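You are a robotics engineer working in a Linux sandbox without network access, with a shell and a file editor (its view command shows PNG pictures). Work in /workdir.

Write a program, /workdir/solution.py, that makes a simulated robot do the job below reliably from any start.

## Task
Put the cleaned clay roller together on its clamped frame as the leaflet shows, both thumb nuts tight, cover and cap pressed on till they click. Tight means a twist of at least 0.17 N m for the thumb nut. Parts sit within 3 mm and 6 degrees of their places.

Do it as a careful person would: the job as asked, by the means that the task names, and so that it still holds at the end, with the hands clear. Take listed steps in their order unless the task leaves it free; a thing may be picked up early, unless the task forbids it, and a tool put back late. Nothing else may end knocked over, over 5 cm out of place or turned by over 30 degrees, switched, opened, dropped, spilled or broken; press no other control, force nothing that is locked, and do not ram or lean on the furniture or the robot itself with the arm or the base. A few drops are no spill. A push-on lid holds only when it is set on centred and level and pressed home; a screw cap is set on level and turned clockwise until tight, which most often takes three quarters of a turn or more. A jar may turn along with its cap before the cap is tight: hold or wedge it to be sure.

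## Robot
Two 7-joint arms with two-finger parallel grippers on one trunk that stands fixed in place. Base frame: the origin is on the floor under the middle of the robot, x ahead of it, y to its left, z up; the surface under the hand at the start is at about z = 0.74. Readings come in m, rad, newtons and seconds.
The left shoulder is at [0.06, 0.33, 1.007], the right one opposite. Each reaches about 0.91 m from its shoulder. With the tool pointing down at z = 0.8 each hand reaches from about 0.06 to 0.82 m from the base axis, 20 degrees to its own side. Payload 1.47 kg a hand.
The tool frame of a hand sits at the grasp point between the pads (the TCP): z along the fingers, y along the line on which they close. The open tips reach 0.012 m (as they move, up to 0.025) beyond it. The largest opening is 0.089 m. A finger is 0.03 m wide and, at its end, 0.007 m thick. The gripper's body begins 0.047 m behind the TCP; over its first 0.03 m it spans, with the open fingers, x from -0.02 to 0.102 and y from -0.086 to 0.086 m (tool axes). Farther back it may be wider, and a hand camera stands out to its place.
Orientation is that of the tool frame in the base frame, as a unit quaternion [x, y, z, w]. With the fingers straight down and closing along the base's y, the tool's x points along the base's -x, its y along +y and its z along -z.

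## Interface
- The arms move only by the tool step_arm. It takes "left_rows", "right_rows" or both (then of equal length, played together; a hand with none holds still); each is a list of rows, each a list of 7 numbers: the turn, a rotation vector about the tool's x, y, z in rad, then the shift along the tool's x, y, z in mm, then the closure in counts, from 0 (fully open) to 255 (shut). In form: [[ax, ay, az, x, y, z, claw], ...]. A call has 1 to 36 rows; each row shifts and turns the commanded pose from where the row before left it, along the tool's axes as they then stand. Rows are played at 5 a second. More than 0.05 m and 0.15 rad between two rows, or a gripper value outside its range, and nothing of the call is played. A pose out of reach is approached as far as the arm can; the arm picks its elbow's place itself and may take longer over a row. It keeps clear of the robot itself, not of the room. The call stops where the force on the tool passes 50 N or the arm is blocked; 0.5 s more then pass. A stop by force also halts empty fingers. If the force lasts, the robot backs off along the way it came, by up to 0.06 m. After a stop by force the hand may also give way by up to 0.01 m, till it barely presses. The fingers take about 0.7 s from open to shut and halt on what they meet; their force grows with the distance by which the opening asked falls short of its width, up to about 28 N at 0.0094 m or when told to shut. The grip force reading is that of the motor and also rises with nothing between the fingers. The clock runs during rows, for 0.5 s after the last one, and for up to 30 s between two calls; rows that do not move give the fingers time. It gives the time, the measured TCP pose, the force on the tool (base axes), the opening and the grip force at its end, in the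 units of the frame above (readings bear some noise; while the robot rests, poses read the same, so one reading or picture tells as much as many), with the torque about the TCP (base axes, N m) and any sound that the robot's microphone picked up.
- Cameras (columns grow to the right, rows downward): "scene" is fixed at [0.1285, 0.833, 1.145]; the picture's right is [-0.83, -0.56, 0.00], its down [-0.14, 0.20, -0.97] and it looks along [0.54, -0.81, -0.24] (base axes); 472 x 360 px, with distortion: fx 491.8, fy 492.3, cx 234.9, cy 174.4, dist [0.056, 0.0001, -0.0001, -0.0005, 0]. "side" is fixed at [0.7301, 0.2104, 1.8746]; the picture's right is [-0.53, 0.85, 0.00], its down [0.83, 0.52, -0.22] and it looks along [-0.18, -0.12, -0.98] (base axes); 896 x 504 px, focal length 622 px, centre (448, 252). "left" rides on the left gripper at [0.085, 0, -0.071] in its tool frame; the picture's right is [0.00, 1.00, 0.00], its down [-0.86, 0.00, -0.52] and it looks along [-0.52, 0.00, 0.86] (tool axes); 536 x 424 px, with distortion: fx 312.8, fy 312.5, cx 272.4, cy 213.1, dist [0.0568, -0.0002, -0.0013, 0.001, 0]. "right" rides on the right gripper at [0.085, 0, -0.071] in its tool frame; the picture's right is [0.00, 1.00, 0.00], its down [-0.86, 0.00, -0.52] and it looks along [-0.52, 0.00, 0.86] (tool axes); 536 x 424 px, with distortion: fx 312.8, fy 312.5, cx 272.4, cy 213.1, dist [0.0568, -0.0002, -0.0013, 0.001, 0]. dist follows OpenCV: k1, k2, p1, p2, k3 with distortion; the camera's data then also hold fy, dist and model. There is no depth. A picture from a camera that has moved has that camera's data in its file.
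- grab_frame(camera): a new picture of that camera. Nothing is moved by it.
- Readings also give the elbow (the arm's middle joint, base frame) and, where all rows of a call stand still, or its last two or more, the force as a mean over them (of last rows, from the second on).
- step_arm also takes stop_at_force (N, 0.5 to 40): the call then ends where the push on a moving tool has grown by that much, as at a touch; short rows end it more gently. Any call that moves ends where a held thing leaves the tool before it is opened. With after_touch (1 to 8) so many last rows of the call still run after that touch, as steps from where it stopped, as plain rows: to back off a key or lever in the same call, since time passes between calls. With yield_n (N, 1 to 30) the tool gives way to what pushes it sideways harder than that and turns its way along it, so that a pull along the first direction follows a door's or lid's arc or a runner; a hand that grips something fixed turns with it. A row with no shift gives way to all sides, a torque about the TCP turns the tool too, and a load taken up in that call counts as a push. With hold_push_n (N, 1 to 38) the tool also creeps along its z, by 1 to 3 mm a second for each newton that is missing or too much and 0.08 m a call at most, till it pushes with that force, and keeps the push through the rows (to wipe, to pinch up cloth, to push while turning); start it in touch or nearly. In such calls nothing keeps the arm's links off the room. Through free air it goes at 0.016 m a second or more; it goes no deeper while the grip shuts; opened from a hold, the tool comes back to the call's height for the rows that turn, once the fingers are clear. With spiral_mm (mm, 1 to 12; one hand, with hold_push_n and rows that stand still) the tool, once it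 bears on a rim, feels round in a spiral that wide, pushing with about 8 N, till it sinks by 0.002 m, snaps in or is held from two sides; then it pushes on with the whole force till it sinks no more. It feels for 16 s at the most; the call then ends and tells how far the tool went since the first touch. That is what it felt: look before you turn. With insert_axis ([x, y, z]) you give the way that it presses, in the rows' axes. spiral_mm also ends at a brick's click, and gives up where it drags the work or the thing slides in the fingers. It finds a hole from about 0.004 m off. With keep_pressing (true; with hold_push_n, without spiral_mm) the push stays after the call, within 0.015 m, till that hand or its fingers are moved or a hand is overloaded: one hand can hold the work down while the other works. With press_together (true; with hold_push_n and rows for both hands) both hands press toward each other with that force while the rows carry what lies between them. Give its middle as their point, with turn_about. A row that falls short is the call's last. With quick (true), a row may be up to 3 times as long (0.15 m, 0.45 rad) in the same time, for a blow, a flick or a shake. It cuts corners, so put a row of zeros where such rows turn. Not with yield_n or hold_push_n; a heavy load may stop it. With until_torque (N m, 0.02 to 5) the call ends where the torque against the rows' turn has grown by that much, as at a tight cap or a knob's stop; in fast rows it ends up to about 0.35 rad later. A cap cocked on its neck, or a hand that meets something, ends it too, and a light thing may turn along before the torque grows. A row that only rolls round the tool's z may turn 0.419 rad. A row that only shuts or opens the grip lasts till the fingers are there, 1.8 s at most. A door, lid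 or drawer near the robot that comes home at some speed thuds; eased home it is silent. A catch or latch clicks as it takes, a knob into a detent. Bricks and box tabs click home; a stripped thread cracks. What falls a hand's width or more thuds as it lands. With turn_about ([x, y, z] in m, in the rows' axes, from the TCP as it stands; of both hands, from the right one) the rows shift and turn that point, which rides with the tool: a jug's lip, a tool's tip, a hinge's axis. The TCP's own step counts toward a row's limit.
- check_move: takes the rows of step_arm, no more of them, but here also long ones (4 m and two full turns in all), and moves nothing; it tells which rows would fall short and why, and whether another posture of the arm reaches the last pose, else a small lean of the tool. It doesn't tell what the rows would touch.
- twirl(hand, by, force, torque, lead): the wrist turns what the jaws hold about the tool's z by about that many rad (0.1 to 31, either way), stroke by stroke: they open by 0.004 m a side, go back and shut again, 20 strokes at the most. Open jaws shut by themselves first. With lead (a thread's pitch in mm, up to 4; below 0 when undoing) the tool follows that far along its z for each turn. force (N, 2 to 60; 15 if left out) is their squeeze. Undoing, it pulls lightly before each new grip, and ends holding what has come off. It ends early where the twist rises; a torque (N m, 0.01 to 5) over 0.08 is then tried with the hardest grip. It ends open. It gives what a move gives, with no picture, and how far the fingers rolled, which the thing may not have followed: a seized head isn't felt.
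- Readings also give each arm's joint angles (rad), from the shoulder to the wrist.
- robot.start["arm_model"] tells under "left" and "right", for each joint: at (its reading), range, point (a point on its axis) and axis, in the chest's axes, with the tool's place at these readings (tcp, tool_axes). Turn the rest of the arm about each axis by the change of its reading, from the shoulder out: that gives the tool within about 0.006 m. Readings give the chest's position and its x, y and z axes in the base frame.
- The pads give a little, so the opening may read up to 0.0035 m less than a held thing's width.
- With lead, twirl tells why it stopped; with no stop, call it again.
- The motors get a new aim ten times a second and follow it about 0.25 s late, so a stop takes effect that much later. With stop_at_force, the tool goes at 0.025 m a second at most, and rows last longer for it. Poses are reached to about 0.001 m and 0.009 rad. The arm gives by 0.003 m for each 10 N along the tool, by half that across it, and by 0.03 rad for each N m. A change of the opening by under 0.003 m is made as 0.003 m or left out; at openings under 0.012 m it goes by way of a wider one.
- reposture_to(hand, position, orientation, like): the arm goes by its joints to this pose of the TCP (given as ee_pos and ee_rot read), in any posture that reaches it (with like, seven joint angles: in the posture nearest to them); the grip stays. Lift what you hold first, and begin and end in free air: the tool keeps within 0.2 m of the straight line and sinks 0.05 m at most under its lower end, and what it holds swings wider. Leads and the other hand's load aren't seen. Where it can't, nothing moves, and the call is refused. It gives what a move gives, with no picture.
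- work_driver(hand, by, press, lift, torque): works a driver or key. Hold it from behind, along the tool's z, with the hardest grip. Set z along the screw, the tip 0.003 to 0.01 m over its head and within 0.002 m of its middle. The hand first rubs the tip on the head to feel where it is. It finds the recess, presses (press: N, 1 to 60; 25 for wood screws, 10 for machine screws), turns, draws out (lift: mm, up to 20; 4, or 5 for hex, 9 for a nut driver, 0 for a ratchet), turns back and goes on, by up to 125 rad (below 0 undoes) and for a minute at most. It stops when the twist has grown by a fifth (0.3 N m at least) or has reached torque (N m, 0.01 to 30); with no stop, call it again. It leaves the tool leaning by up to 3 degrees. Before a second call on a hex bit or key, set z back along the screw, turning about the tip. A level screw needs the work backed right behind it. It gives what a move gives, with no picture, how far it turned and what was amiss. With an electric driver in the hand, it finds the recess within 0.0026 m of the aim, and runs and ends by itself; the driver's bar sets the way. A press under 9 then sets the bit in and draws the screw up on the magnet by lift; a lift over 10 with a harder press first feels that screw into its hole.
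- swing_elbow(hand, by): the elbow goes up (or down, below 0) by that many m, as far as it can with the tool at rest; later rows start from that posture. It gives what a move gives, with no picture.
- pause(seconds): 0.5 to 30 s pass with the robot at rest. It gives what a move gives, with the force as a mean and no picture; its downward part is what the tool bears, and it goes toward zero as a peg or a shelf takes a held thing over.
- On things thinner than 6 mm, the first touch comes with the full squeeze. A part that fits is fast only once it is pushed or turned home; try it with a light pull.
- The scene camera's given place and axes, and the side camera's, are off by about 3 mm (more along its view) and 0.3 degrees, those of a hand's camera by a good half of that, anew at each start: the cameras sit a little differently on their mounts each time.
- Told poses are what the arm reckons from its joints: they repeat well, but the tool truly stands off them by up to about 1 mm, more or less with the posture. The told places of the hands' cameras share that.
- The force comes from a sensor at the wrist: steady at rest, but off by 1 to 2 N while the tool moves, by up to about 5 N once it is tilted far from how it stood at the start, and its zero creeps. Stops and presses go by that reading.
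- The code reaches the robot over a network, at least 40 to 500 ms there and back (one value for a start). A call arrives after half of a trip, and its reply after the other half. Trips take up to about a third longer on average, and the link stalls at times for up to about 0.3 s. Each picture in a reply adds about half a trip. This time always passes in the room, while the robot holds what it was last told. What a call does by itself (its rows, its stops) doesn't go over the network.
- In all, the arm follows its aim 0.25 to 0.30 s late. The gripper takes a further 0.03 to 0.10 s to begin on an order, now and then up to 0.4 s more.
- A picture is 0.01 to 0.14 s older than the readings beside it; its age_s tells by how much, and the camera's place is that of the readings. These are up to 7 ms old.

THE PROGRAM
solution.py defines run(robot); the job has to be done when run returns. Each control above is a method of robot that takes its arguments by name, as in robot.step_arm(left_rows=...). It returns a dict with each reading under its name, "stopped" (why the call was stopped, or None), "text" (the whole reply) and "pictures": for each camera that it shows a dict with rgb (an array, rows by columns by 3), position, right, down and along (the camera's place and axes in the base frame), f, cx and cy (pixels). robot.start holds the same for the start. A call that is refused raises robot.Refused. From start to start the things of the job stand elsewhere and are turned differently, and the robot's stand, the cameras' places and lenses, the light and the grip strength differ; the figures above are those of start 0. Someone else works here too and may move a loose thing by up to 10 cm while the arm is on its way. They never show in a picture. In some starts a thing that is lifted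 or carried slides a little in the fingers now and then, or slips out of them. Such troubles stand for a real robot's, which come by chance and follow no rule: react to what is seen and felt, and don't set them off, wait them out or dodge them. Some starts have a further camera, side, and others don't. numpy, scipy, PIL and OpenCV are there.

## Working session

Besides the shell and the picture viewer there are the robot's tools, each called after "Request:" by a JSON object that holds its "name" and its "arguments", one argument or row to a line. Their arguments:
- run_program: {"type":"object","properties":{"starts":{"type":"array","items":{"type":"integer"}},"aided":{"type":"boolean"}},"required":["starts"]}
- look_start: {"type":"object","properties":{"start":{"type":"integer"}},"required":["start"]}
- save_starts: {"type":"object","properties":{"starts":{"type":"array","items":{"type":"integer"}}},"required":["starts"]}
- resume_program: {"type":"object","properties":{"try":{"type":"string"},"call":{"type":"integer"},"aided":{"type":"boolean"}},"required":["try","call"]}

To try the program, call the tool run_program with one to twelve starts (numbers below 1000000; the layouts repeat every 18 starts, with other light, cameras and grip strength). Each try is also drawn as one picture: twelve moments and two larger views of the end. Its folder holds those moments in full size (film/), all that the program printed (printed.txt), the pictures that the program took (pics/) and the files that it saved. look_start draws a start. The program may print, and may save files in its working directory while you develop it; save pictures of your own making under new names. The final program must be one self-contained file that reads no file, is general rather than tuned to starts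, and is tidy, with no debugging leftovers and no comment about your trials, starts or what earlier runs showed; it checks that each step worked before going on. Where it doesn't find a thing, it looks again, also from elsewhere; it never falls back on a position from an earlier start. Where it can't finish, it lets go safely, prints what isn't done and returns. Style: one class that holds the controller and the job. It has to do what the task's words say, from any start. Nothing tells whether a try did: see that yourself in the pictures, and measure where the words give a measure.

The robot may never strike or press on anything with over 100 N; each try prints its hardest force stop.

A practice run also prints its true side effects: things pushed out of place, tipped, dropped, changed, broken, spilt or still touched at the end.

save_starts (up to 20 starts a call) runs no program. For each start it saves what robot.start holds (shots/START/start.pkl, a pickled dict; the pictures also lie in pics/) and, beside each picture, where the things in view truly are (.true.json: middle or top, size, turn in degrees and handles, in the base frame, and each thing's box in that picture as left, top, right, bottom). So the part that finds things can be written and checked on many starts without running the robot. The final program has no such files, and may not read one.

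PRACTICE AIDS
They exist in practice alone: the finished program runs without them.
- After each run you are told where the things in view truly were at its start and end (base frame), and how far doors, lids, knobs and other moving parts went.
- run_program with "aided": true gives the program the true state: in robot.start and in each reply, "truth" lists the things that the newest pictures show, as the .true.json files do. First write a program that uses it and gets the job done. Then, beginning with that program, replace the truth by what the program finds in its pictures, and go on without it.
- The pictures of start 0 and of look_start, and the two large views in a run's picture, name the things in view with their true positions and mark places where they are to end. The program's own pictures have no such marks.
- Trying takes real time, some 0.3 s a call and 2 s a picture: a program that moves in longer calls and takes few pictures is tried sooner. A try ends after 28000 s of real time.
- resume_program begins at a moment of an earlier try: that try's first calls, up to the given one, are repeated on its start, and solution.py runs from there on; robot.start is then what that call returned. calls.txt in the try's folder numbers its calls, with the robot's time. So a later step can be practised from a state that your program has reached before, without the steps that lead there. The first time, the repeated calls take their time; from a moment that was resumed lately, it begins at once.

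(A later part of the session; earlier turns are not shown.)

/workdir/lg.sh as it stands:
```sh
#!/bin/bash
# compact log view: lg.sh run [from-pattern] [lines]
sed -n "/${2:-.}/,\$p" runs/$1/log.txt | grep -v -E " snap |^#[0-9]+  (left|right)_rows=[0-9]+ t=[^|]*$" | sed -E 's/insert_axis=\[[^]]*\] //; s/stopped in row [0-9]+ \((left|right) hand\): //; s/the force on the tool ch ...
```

```bash
cd /workdir && ./lg.sh 019_start41 "===== 11 cover lost" 125 | grep -v -E "examine" | cut -c1-180
```

```text
===== 11 cover lost t 1294.5 adv 15 03:23
 found cover [638.51 -5.61 740.02] ERR [-1.5 0.39 0.32] yaw -179.8 lean 0.1 true tilt 180 foot 0 7s
 weigh 0.48 [639.52 -5.54 750.24] yaw 145 lean 180
 weigh 0.49 [639.45 -5.59 750.18] yaw 145 lean 0
 weigh 0.17 [639.11 4.7 761.93] yaw 44 lean 88
 weigh 0.11 [647.33 9.25 772.55] yaw 149 lean 89
 weigh 0.09 [619.03 12.43 761.31] yaw -140 lean 88
 weigh 0.48 [639.4 -5.64 749.6 ] yaw 145 lean 0
 weigh 0.47 [639.42 -5.61 749.52] yaw -35 lean 0
 weigh 0.34 [639.48 -5.54 749.15] yaw 144 lean 176
 weigh 0.30 [640.19 -6.1 748.42] yaw -35 lean 173
 weigh 0.17 [639.75 3.85 760.34] yaw 13 lean 84
 weigh 0.16 [639.62 3.73 760.87] yaw -172 lean 84
 weigh 0.06 [651.53 11.52 758.02] yaw 140 lean 96
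 weigh 0.06 [651.84 11.99 758.49] yaw -40 lean 96
 weigh 0.47 [639.38 -5.63 749.57] yaw 145 lean 1
 weigh 0.47 [639.41 -5.62 749.48] yaw -35 lean 0
 weigh 0.43 [639.53 -5.62 749.39] yaw 144 lean 179
 weigh 0.40 [639.51 -5.71 749.67] yaw -35 lean 179
 scrutiny cover certain [639.45 -5.59 750.18] ERR [-0.55 0.41 0.18] yaw -0.1 lean 0.1 true tilt 180 foot 0 59s
===== 11 cover certain t 1336.6 adv 16 03:24
 plan left 2.1 final w 37 tilt [15, 15] yaw [55, 180] tip [ 0. 1. 10.1] 0s
 weigh 0.48 [639.45 -5.66 750.13] yaw 145 lean 0
 recheck ERR [-0.55 0.34 0.13] yaw -0.1 lean 0.1 true tilt 180 foot 0
#455 r8 saf=7 t=1370.1 [643.1 -0.9 798.7] F [-0.2, -0.1, 0.4] w 46.5
 weigh 0.43 [639.33 -5.67 750.12] yaw 145 lean 0
 recheck ERR [-0.67 0.33 0.12] yaw -0.1 lean 0.1 true tilt 180 foot 0
#459 r10 saf=7.0 t=1380.1 [642.2 -1. 773.5] F [0.1, -0.2, 0.2] w 46.5
 lower left 0.2
 fit cover 0.53 d[-0.26 0.07 -0.01] w[0.05 0.69 0.21]
 inhand ERR [0.07 1.03 0.52] yaw 0.1 lean 0.3 true tilt 180 foot 0
 fit cover 0.54 d[ 0.11 -0. 0.01] w[-0.02 0.21 -0.25]
 fit cover 0.47 d[ 0.02 -0.01 -0.88] w[-0.02 -0.88 -0.21]
 inhand ERR [0.13 0.12 0.14] yaw -0.4 lean 0.3 true tilt 180 foot 211
 fit frame 0.66 d[0.03 0.2 0.03] w[ 0. 0. -0.01]
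#471 r19 saf=7.0 t=1408.0 [539.7 -57.2 964.2] F [-0.2, 0.1, 0.8] w 36.7 | TOUCH
 lower left 47.9
#472 r3 hold_push_n=12 spiral_mm=3 t=1425.5 [536.6 -58.6 964. ] F [1.9, -0.3, 7.5] w 36.7 | the left tool went since the first touch: [-0.0034, -0.001, -0.0001]
#473 r18 saf=7.0 t=1427.4 [536.4 -58.2 964.1] F [0.4, -0.2, 0.4] w 36.7 | TOUCH
 lower left 47.8
#474 r36 hold_push_n=6 t=1435.5 [535.6 -58.7 964.2] F [0.3, 0.1, 5.6] w 36.7
#475 r18 saf=7.0 t=1437.3 [535.8 -58.5 964.2] F [-0.2, -0.3, 0.8] w 36.7 | TOUCH
 lower left 47.9
#476 r3 hold_push_n=12 spiral_mm=4 t=1454.8 [534.9 -58.5 964.1] F [0.5, -1.1, 7.7] w 36.7 | the left tool went since the first touch: [-0.0008, 0.0001, 0.0]
#477 r18 saf=7.0 t=1456.7 [534.9 -57.4 964.3] F [0.1, -0.1, 0.4] w 36.7 | TOUCH
 lower left 48.0
#478 r36 hold_push_n=6 t=1464.7 [535. -57.9 964. ] F [0.1, -0.1, 6.0] w 36.7
#479 r18 saf=7.0 t=1466.6 [535. -57.4 964.1] F [-0.3, -0.4, 0.8] w 36.7 | TOUCH
 lower left 47.8
 fit cover 0.55 d[ 0.11 -0.04 0.06] w[-0.04 0.19 -0.11]
 fit cover 0.46 d[ 0.05 -0.02 -0.58] w[-0.03 0.09 0.06]
 inhand ERR [0.23 0.47 0.32] yaw -0.0 lean 1.2 true tilt 179 foot 211
 fit frame 0.67 d[0.03 0.39 0.02] w[ 0.01 0. -0.03]
#485 r19 saf=7.0 t=1475.4 [539.3 -57.5 964.2] F [-0.2, 0.1, 0.7] w 36.7 | TOUCH
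 lower left 47.9
#486 r3 hold_push_n=12 spiral_mm=3 t=1492.9 [536.7 -58.9 964.2] F [2.8, -0.7, 7.6] w 36.7 | the left tool went since the first touch: [-0.0028, -0.0014, 0.0]
#487 r18 saf=7.0 t=1494.7 [536.7 -59.9 964.2] F [-0.1, -0.2, 0.9] w 36.7 | TOUCH
 lower left 47.9
#488 r36 hold_push_n=6 t=1502.8 [537.1 -60.4 964.2] F [-0.5, -0.3, 6.1] w 36.7
#489 r18 saf=7.0 t=1504.6 [537.3 -60.6 964.2] F [-0.3, 0.0, 1.1] w 36.7 | TOUCH
 lower left 47.9
#490 r3 hold_push_n=12 spiral_mm=4 t=1522.1 [536.5 -60.6 964.1] F [0.3, -0.8, 7.5] w 36.7 | the left tool went since the first touch: [-0.0007, -0.0001, -0.0001]
#491 r18 saf=7.0 t=1524.0 [537.1 -61.6 964.3] F [0.0, 0.0, 0.3] w 36.7 | TOUCH
 lower left 48.0
#492 r36 hold_push_n=6 t=1532.1 [538. -61.9 964.2] F [-0.3, 0.8, 4.7] w 36.7
#493 r18 saf=7.0 t=1534.0 [537.9 -61.8 964.3] F [-0.3, 0.0, 0.8] w 36.7 | TOUCH
 lower left 48.0
 fit cover 0.55 d[0.09 0.04 0.09] w[-0.01 0.28 0.06]
 fit cover 0.46 d[-0.01 0.02 -0.71] w[ 0.02 -0.36 0. ]
 inhand ERR [0.25 0.56 0.07] yaw -0.3 lean 0.8 true tilt 179 foot 211
 fit frame 0.65 d[-0.09 0.25 0.02] w[ 0.01 0.02 -0.02]
#500 r19 saf=7.0 t=1544.5 [539.6 -57.5 964.1] F [-0.2, 0.2, 1.1] w 36.7 | TOUCH
 lower left 47.9
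#501 r3 hold_push_n=12 spiral_mm=3 t=1562.0 [538.4 -55.9 964. ] F [-1.7, -2.3, 7.7] w 36.7 | the left tool went since the first touch: [-0.001, 0.0017, -0.0001]
#502 r18 saf=7.0 t=1563.9 [538.5 -56.2 964.1] F [-0.3, 0.5, 0.8] w 36.7 | TOUCH
 lower left 47.9
#503 r36 hold_push_n=6 t=1572.0 [539.6 -57.1 964. ] F [-0.3, 0.1, 5.7] w 36.7
#504 r18 saf=7.0 t=1573.8 [539.4 -56.6 964.1] F [0.1, -0.2, 1.0] w 36.7 | TOUCH
 lower left 47.9
#505 r3 hold_push_n=12 spiral_mm=4 t=1591.3 [539.1 -56.6 963.9] F [0.0, -1.5, 7.9] w 36.7 | the left tool went since the first touch: [-0.0006, 0.0002, 0.0]
#506 r18 saf=7.0 t=1593.2 [538.8 -55.8 963.9] F [-0.1, -0.2, 0.4] w 36.7 | TOUCH
 lower left 47.7
#507 r36 hold_push_n=6 t=1601.3 [539. -55.5 963.8] F [0.1, 0.0, 6.0] w 36.7
#508 r18 saf=7.0 t=1603.0 [539.2 -55.3 963.8] F [-0.1, -0.3, 1.0] w 36.7 | TOUCH
 lower left 47.6
 !! install it does not go in
 fit cover 0.58 d[ 0.11 -0.03 0.05] w[-0.02 0.21 0.03]
 fit cover 0.57 d[ 0.04 -0.07 -0.48] w[-0.03 -0.03 0.04]
 inhand ERR [0.12 0.25 0.43] yaw 0.1 lean 0.2 true tilt 179 foot 45
#514 r11 saf=4 t=1622.6 [642.2 -0.9 773.5] F [0.1, -0.2, 1.2] w 36.7 | TOUCH
 lower left 3.2
===== 11 cover doubtful t 1626.5 adv 17 03:37
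 weigh 0.49 [638.47 -5.47 750.23] yaw 145 lean 0
 weigh 0.47 [638.58 -5.53 750.08] yaw 145 lean 180
 weigh 0.37 [638.91 -5.77 750.26] yaw -37 lean 0
 weigh 0.14 [636.42 3.93 760.2 ] yaw 131 lean 97
 weigh 0.08 [648.55 8.67 771.74] yaw 155 lean 92
 weigh 0.13 [639.14 -5.07 744.18] yaw 143 lean 17
 weigh 0.15 [638.79 -5.74 743.85] yaw -37 lean 17
 weigh 0.37 [638.7 -5.54 749.41] yaw 144 lean 176
 weigh 0.31 [639.27 -5.93 748.65] yaw -35 lean 173
```

```bash
cd /workdir && ls && wc -l src/* && cat sm.sh lg.sh && cat dev_cfg.py
```

```text
base0.py
build.py
calib1.py
calib2.pkl
calib2.py
calib3.py
colstat.py
colstat2.py
dev.py
dev_aided.py
dev_base.py
dev_cfg.py
dev_log.py
dev_survey.py
dimfit.py
ed.py
fitleaf.py
fitparts.py
fitparts2.py
frames.json
frames.py
geo.py
lg.sh
mkcases.py
mont.py
pics
plantest.py
runs
shades.pkl
shots
shots.py
show.py
sm.sh
solution.py
src
src_bak016
src_bak018
start0
surveys.py
t_cal.py
t_cal2.py
t_cal3.py
t_fit.py
t_flip.py
t_flip2.py
t_fr.py
t_hand.py
t_loc.py
t_mo.py
t_rc.py
t_re.py
t_rec.py
t_scr.py
t_slide.py
t_slips.py
t_sp.py
t_stock.py
t_sweep.py
t_v1.py
truth_all.py
  107 src/a_head.py
  108 src/b_solid.py
   97 src/c_parts.py
  192 src/d_hand.py
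  212 src/e_see.py
  356 src/f_find.py
  193 src/m_move.py
  185 src/n_look.py
  129 src/o_plan.py
  233 src/p_handle.py
   75 src/q_job.py
 1887 total
#!/bin/bash
# one line per run: setbacks and insertion trouble
for r in runs/$1_*; do python3 - $r <<'P'
import sys,re
L=open(sys.argv[1]+'/log.txt').read().split('\n'); out=[]; cur=''
for l in L:
    if l.startswith('====='): cur=l.split()[1]
    elif '!!' in l and ' install ' not in l or '!! install' in l and not (out and out[-1].endswith(l.split('install ')[1][-18:])): out.append(cur+':'+l.split(None,2)[2][-18:])
    elif 'spiral_mm' in l: out.append(cur+':spiral')
    elif 'hold_push_n=6' in l and '_rows=36' in l: out.append(cur+':wiggle')
    elif 'thud' in l: out.append(cur+':THUD')
    elif 'seated False' in l: out.append(cur+':unseated')
    elif 'Traceback' in l: out.append('CRASH')
    if 'passed' in l or 'blocked' in l: out.append(cur+':FORCE')
print(sys.argv[1][5:],f'last={cur}',*out)
P
done
#!/bin/bash
# compact log view: lg.sh run [from-pattern] [lines]
sed -n "/${2:-.}/,\$p" runs/$1/log.txt | grep -v -E " snap |^#[0-9]+  (left|right)_rows=[0-9]+ t=[^|]*$" | sed -E 's/insert_axis=\[[^]]*\] //; s/stopped in row [0-9]+ \((left|right) hand\): //; s/the force on the tool changed by as much as was asked/TOUCH/; s/; the commanded pose[^|]*//; s/(left|right)_rows=/r/; s/stop_at_force/saf/; s/ T \[[^]]*\]//; s/  +/ /g' | cut -c1-260 | head -${3:-60}
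DROPS=0.5; LONG_SHARE=0.4; STOP_MIN=70
```

```bash
cd /workdir && cat src/a_head* src/b_solid* src/c_parts*
```

```text
"""Assembles the clay roller on its clamped frame, in the order of the leaflet.

The hand cameras find each part by fitting a model of its edges to their pictures.
Grasps and paths are planned against these models and the arms' reach, and every
part is set in by feel and checked before the next one is fetched.

Lengths are in mm, angles in degrees unless named otherwise, poses are 4 x 4 matrices.
"""
import contextlib
import functools
import itertools
import re

import cv2
import numpy as np
from scipy.optimize import least_squares
from scipy.spatial.transform import Rotation

X, Y, Z = np.eye(3)


class Record:
    """A bundle of named values."""

    def __init__(self, **values):
        vars(self).update(values)


# ---------------------------------------------------------------- poses

def shift(x=0.0, y=0.0, z=0.0):
    pose = np.eye(4)
    pose[:3, 3] = x, y, z
    return pose


def turn(axis, degrees):
    pose = np.eye(4)
    pose[:3, :3] = cv2.Rodrigues(np.radians(degrees) * np.asarray(axis, float))[0]
    return pose


def inverse(pose):
    result = np.eye(4)
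    result[:3, :3] = pose[:3, :3].T
    result[:3, 3] = -pose[:3, :3].T @ pose[:3, 3]
    return result


def apply(pose, points):
    return np.asarray(points, float) @ pose[:3, :3].T + pose[:3, 3]


def unit(vectors):
    vectors = np.asarray(vectors, float)
    return vectors / np.maximum(np.linalg.norm(vectors, axis=-1, keepdims=True), 1e-12)


def nudged(pose, twist, centre):
    """The pose turned about centre by twist[3:] (degrees) and shifted by twist[:3]."""
    return shift(*(centre + twist[:3])) @ turn(twist[3:], 1) @ shift(*-centre) @ pose


def spin_between(a, b):
    """Rotation vector (rad, in the axes of a) that turns pose a into pose b."""
    return Rotation.from_matrix(a[:3, :3].T @ b[:3, :3]).as_rotvec()


def angle_between(a, b):
    return np.degrees(np.linalg.norm(spin_between(a, b)))


def distance(a, b):
    return np.linalg.norm(a[:3, 3] - b[:3, 3])


def apart(model, a, b):
    """How far the model's centre moves from one pose to the other."""
    return np.linalg.norm(apply(a, model.centre) - apply(b, model.centre))


def blend(a, b, share):
    pose = a @ turn(spin_between(a, b), np.degrees(share))
    pose[:3, 3] = a[:3, 3] + share * (b[:3, 3] - a[:3, 3])
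    return pose


def heading(pose):
    return np.degrees(np.arctan2(pose[1, 0], pose[0, 0]))


def lean(pose):
    return np.degrees(np.arccos(np.clip(pose[2, 2], -1, 1)))


def roll_of(pose):
    """How far a thing on its side has rolled about its z axis from where its x axis is level."""
    return np.degrees(np.arctan2(pose[2, 0], pose[2, 1])) if abs(pose[2, 2]) < 0.97 else 0.0


def wrapped(degrees, period=360):
    return (degrees + period / 2) % period - period / 2


def downward(yaw=0.0, pitch=0.0):
    """Tool axes with the fingers down, then pitched away from the camera and turned by yaw."""
    return turn(Z, yaw) @ turn(Y, 180 - pitch)


# ---------------------------------------------------------------- solid models

def ring(corners, start=0.0):
    angles = np.radians(start) + np.arange(corners) * 2 * np.pi / corners
    return np.c_[np.cos(angles), np.sin(angles)]


def oblong(length, width, radius=0.0):
    """Outline of a rectangle with rounded corners."""
    arc = ring(24)[:7 if radius else 1] * radius
    points = []
    for quarter, (sx, sy) in enumerate(((1, 1), (-1, 1), (-1, -1), (1, -1))):
        centre = sx * (length / 2 - radius), sy * (width / 2 - radius)
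        points += list(arc @ turn(Z, 90 * quarter)[:2, :2].T + centre)
    return np.array(points)


def solid(outline, profile, colour=None, at=(0, 0)):
    """An outline stacked along z by a profile of (scale, z); without a colour it is a hole."""
    outline = np.asarray(outline, float)
    dense = np.concatenate([np.linspace(a, b, 40, endpoint=False)
                            for a, b in zip(outline, np.roll(outline, -1, 0))])
    angles = np.linspace(-np.pi, np.pi, 1441)
    radii = np.interp(angles, np.arctan2(dense[:, 1], dense[:, 0]), np.hypot(*dense.T),
                      period=2 * np.pi)
    return Record(outline=outline, profile=np.array(profile, float), colour=colour,
                  at=np.array(at, float), radii=radii)


def turned(profile, colour=None, at=(0, 0)):
    return solid(ring(40), profile, colour, at)


def slab(outline, bottom, top, colour=None, at=(0, 0)):
    return solid(outline, [(1, bottom), (1, top)], colour, at)


def within(body, points):
    scale, height = body.profile.T
    result = (points[:, 2] > height[0]) & (points[:, 2] < height[-1])
    x, y = (points[result, :2] - body.at).T
    rim = body.radii[np.rint((np.arctan2(y, x) + np.pi) * 720 / np.pi).astype(int)]
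    result[result] = np.hypot(x, y) < rim * np.interp(points[result, 2], height, scale)
    return result


def inside(solids, points):
    flat = points.reshape(-1, 3)
    filled = np.zeros(len(flat), bool)
    for body in solids:
        if body.colour:
            filled |= within(body, flat)
    for body in solids:
        if not body.colour:
            filled[filled] = ~within(body, flat[filled])
    return filled.reshape(points.shape[:-1])


def edges_of(body, spacing):
    """Rows of (point, direction, normal on one side, normal on the other) along all edges."""
    rings = np.array([np.c_[body.outline * scale + body.at, np.full(len(body.outline), z)]
                      for scale, z in body.profile])
    along = np.roll(rings, -1, 1) - rings
    rise = np.diff(rings + along / 2, axis=0)
    faces = unit(np.cross(along[:-1] + along[1:], rise)) * (1 if body.colour else -1)
    caps = np.tile(Z, (1, len(body.outline), 1))
    stacked = np.concatenate([-caps, faces, caps])
    level = np.stack([rings, along, stacked[:-1], stacked[1:]], -2).reshape(-1, 4, 3)
    upright = np.stack([rings[:-1], np.diff(rings, axis=0), np.roll(faces, 1, 1), faces], -2)
    lines = np.concatenate([level, upright.reshape(-1, 4, 3)])
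    lengths = np.linalg.norm(lines[:, 1], axis=1)
    counts = np.ceil(lengths / spacing).astype(int)
    rows = np.repeat(lines, counts, axis=0)
    rows[:, 0] += rows[:, 1] * np.concatenate([(np.arange(n) + 0.5) / n for n in counts if n])[:, None]
    rows[:, 1] = unit(rows[:, 1])
    return rows


def thinned(points, spacing):
    return points[np.unique(np.floor(points / spacing), axis=0, return_index=True)[1]]


def build(solids, name, colour, symmetry, spacing=1.5, twins=(0,), stances=((0, 0),), bands=()):
    """A model: its edges, and a skin of surface points with their normals and colours. It repeats
    every symmetry degrees (0 if it is round), and looks much the same at the headings in twins."""
    edges = np.concatenate([edges_of(body, spacing) for body in solids])
    outward = unit(edges[:, 2] + edges[:, 3])
    edges = edges[~inside(solids, edges[:, 0] + 0.3 * outward)
                  & inside(solids, edges[:, 0] - 0.3 * outward)]
    low, high = edges[:, 0].min(0), edges[:, 0].max(0)
    axes = [np.linspace(a + 0.4, b - 0.4, int((b - a) / spacing) + 2) for a, b in zip(low, high)]
    grid = np.stack(np.meshgrid(*axes, indexing='ij'), -1).reshape(-1, 3)
    grid = grid[inside(solids, grid)]
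    around = np.concatenate([np.eye(3), -np.eye(3)])
    bare = ~inside(solids, grid[:, None] + spacing * around)
    skin, normals = grid[bare.any(1)], unit(bare[bare.any(1)] @ around)
    colours = np.empty(len(skin), object)
    for body in solids:
        if body.colour:
            colours[within(body, skin)] = body.colour
    sharp = np.sum(edges[:, 2] * edges[:, 3], 1) < 0.85
    cloud = thinned(np.concatenate([edges[:, 0], skin]), spacing)
    return Record(solids=solids, name=name, colour=colour, symmetry=symmetry, twins=twins, stances=stances,
                  bands=bands, edges=edges, sharp=sharp, skin=skin, normals=normals, colours=colours,
                  cloud=cloud, coarse=thinned(cloud, 6), low=low, high=high,
                  centre=(low + high) / 2, radius=np.linalg.norm(high - low) / 2)


# ---------------------------------------------------------------- the parts

TABLE = 740.0
FRONT, BACK = (51.1, -12.5), (51.1, 12.5)
RODS = (-58.2, -13.0), (-4.1, 13.0)
SQUARE = oblong(1, 1)


def cheek_outline():
    wide, narrow = oblong(152, 65.7, 7), oblong(152, 53.6, 7)
    taper = np.array([(28.6, 32.85), (15.8, 26.8)])
    return np.concatenate([wide[:7], taper, narrow[7:21], taper[::-1] * (1, -1), wide[21:]])


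def teeth_outline():
    tooth = np.array([(9.7, -1.5), (14.3, -0.6), (14.3, 0.6), (9.7, 1.5)])
    return np.concatenate([tooth @ turn(Z, 30 * k)[:2, :2].T for k in range(12)])


def hole(radius, bottom, top, at=(0, 0)):
    return turned([(radius, bottom), (radius, top)], None, at)


def band(width, bottom, top, spins=None, at=(0, 0)):
    """A stretch of a part that the pads can hold; spins lists the headings, if not all will do."""
    return Record(width=width, bottom=bottom, top=top, spins=spins, at=at)


def roller(name, length):
    return build([turned([(3.5, 0), (5, 2), (5, 15), (10.4, 15), (11, 15.6), (11, 113.4), (10.4, 114), (5, 114),
                          (5, 125)], 'steel'),
                  solid(SQUARE, [(7, 125), (7, length - 4), (3.6, length)], 'steel')],
                 name, 'steel', 90, 2.0, stances=[LYING], bands=[band(22, 96, 114), band(22, 60, 96)])


# A stance is a tilt and the heading of the side that the part is tipped onto.
UPRIGHT, LYING, INVERTED = (0, 0), (90, 0), (180, 0)

FRAME = build([slab(oblong(240, 119.5), 0.3, 11.3, 'wood'), slab(cheek_outline(), 11.3, 29.5, 'green')]
              + [hole(8, 18, 29.5, at) for at in (FRONT, BACK)]
              + [turned([(4, 29.5), (4, 162), (2.5, 165.5)], 'steel', at) for at in RODS]
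              + [slab(oblong(34, 20), 11.3, 33.5, 'black', (u, 0)) for u in (-88.5, 88.5)]
              + [solid(ring(6, 30), [(6.1, 33.5), (6.1, 38.2)], 'steel', (u, 0)) for u in (-92, 92)],
              'frame', 'green', 360, 2.5, twins=(0, 180))
BOARD = build([slab(oblong(195, 159.4), 0.3, 20.3, 'wood')], 'parts board', 'wood', 180, 3.5)
SHEET = build([slab(oblong(422, 304), -2, 0, 'paper', (0, 152))], 'leaflet', 'paper', 360, 5.0)
BUSH = build([turned([(7.1, 0), (7.1, 9.4), (9.55, 9.4), (9.55, 17)], 'brass'), hole(5.8, 0, 17)],
             'bush', 'brass', 0, stances=[UPRIGHT, INVERTED, (75, 0), LYING],
             bands=[band(19, 9.4, 17), band(14.2, 0, 9.4)])
LONG_ROLLER, SHORT_ROLLER = roller('long roller', 167), roller('short roller', 144)
TUBE = build([turned([(7.8, 0), (7.8, 108.6)], 'black'), hole(4.5, 0, 108.6)], 'spacer tube', 'black', 0, 2.0,
             stances=[UPRIGHT, LYING], bands=[band(15.6, 87, 108.6)])
PLATE = build([slab(cheek_outline(), 0.4, 11.2, 'green')]
              + [hole(5.7, 0.4, 11.2, at) for at in (FRONT, BACK)] + [hole(4.6, 0.4, 11.2, at) for at in RODS],
              'side plate', 'green', 360, 2.0, twins=(0, 180),
              bands=[band(width, 0, 12, (0, 180), (u, 0)) for width, u in ((54, -3), (54, -40), (66, 48))])
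NUT = build([turned([(7.7, 0), (7.7, 5.2), (12.1, 5.2), (12.1, 16)], 'brass'), hole(4.9, 0, 16)],
            'thumb nut', 'brass', 0, stances=[UPRIGHT, INVERTED, LYING, (50, 0)], bands=[band(24.5, 5.2, 16)])
GEAR = build([slab(teeth_outline(), 0, 6.3, 'ivory'), turned([(9, 6.3), (9, 15.8)], 'ivory'),
              slab(7.7 * SQUARE, 0, 15.8)], 'gear', 'ivory', 90, twins=(0, 30, 60),
             stances=[UPRIGHT, INVERTED, (119, 0)], bands=[band(18, 7, 16), band(28.4, 0, 6.3)])
COVER = build([slab(oblong(37, 62, 5), 0, 20.6, 'pink'), slab(oblong(33, 58, 3), 0, 18.4),
               hole(5.8, 18.3, 20.6, (0, -12.6))], 'cover', 'pink', 360, twins=(0, 180),
              stances=[UPRIGHT, INVERTED, (90, 90), (90, 270), LYING, (90, 180)],
              bands=[band(37, 7, 21, (90, 270)), band(62, 7, 21, (0, 180))])
CRANK = build([turned([(9.55, 0), (9.55, 9)], 'steel'), slab(oblong(63, 10), 0, 4.8, 'steel', (31.5, 0)),
               turned([(7.9, 4.8), (8.9, 7.5), (8.9, 38.5), (6, 42.8)], 'brown', (54, 0)), slab(8.2 * SQUARE, 0, 9)],
              'crank', 'brown', 360, stances=[UPRIGHT, LYING, (90, 180)],
              bands=[band(19, 0, 9, (0, 180)), band(17.8, 12, 38, at=(54, 0))])
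CAP = build([turned([(8.9, 0), (8.9, 13.7), (6, 16.8)], 'black'), hole(5.5, 0, 14)],
            'cap', 'black', 0, stances=[UPRIGHT, INVERTED, LYING], bands=[band(18, 2, 14)])

# Where parts stand on the parts board, in its axes or in those turned by a half turn.
SLOTS = {LONG_ROLLER: [(64.7, 50, 6)], SHORT_ROLLER: [(-2.2, 50, 6)], TUBE: [(-69.6, 50, 21), (-69.6, -50, 21)],
         BUSH: [(64.7, -50, 10.9), (-2.2, -50, 10.9)]}


def step(model, at, height, entry, yaw=0.0, fixing=None):
    """A part's seat on the frame, how far above it the part first engages, and what makes it fast.
    That sets how far the fingers may be skew to the part's axis."""
    return Record(model=model, seat=shift(*at, height) @ turn(Z, yaw), entry=entry, fixing=fixing,
                  skew={'thread': 0, 'click': 16}.get(fixing, 90))


LEAFLET = [step(BUSH, BACK, 21.5, 9, fixing='push'), step(BUSH, FRONT, 21.5, 9, fixing='push'),
           step(LONG_ROLLER, FRONT, 23, 15), step(SHORT_ROLLER, BACK, 23, 165, yaw=15),
           step(TUBE, RODS[1], 30, 136), step(TUBE, RODS[0], 30, 136),
           step(PLATE, (0, 0), 138.5, 51),
           step(NUT, RODS[1], 151, 15, fixing='thread'), step(NUT, RODS[0], 151, 15, fixing='thread'),
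           step(GEAR, FRONT, 151, 39), step(GEAR, BACK, 151, 16, yaw=15),
           step(COVER, (FRONT[0], 0), 151, 39, fixing='click'),
           step(CRANK, FRONT, 172, 18),
           step(CAP, FRONT, 181, 9, fixing='click')]
UNSCREWED = 8.0  # how far above its seat a thumb nut meets the thread
THREAD_TURNS = 25.0  # a thumb nut that gets tight in fewer radians is not down on the plate
```

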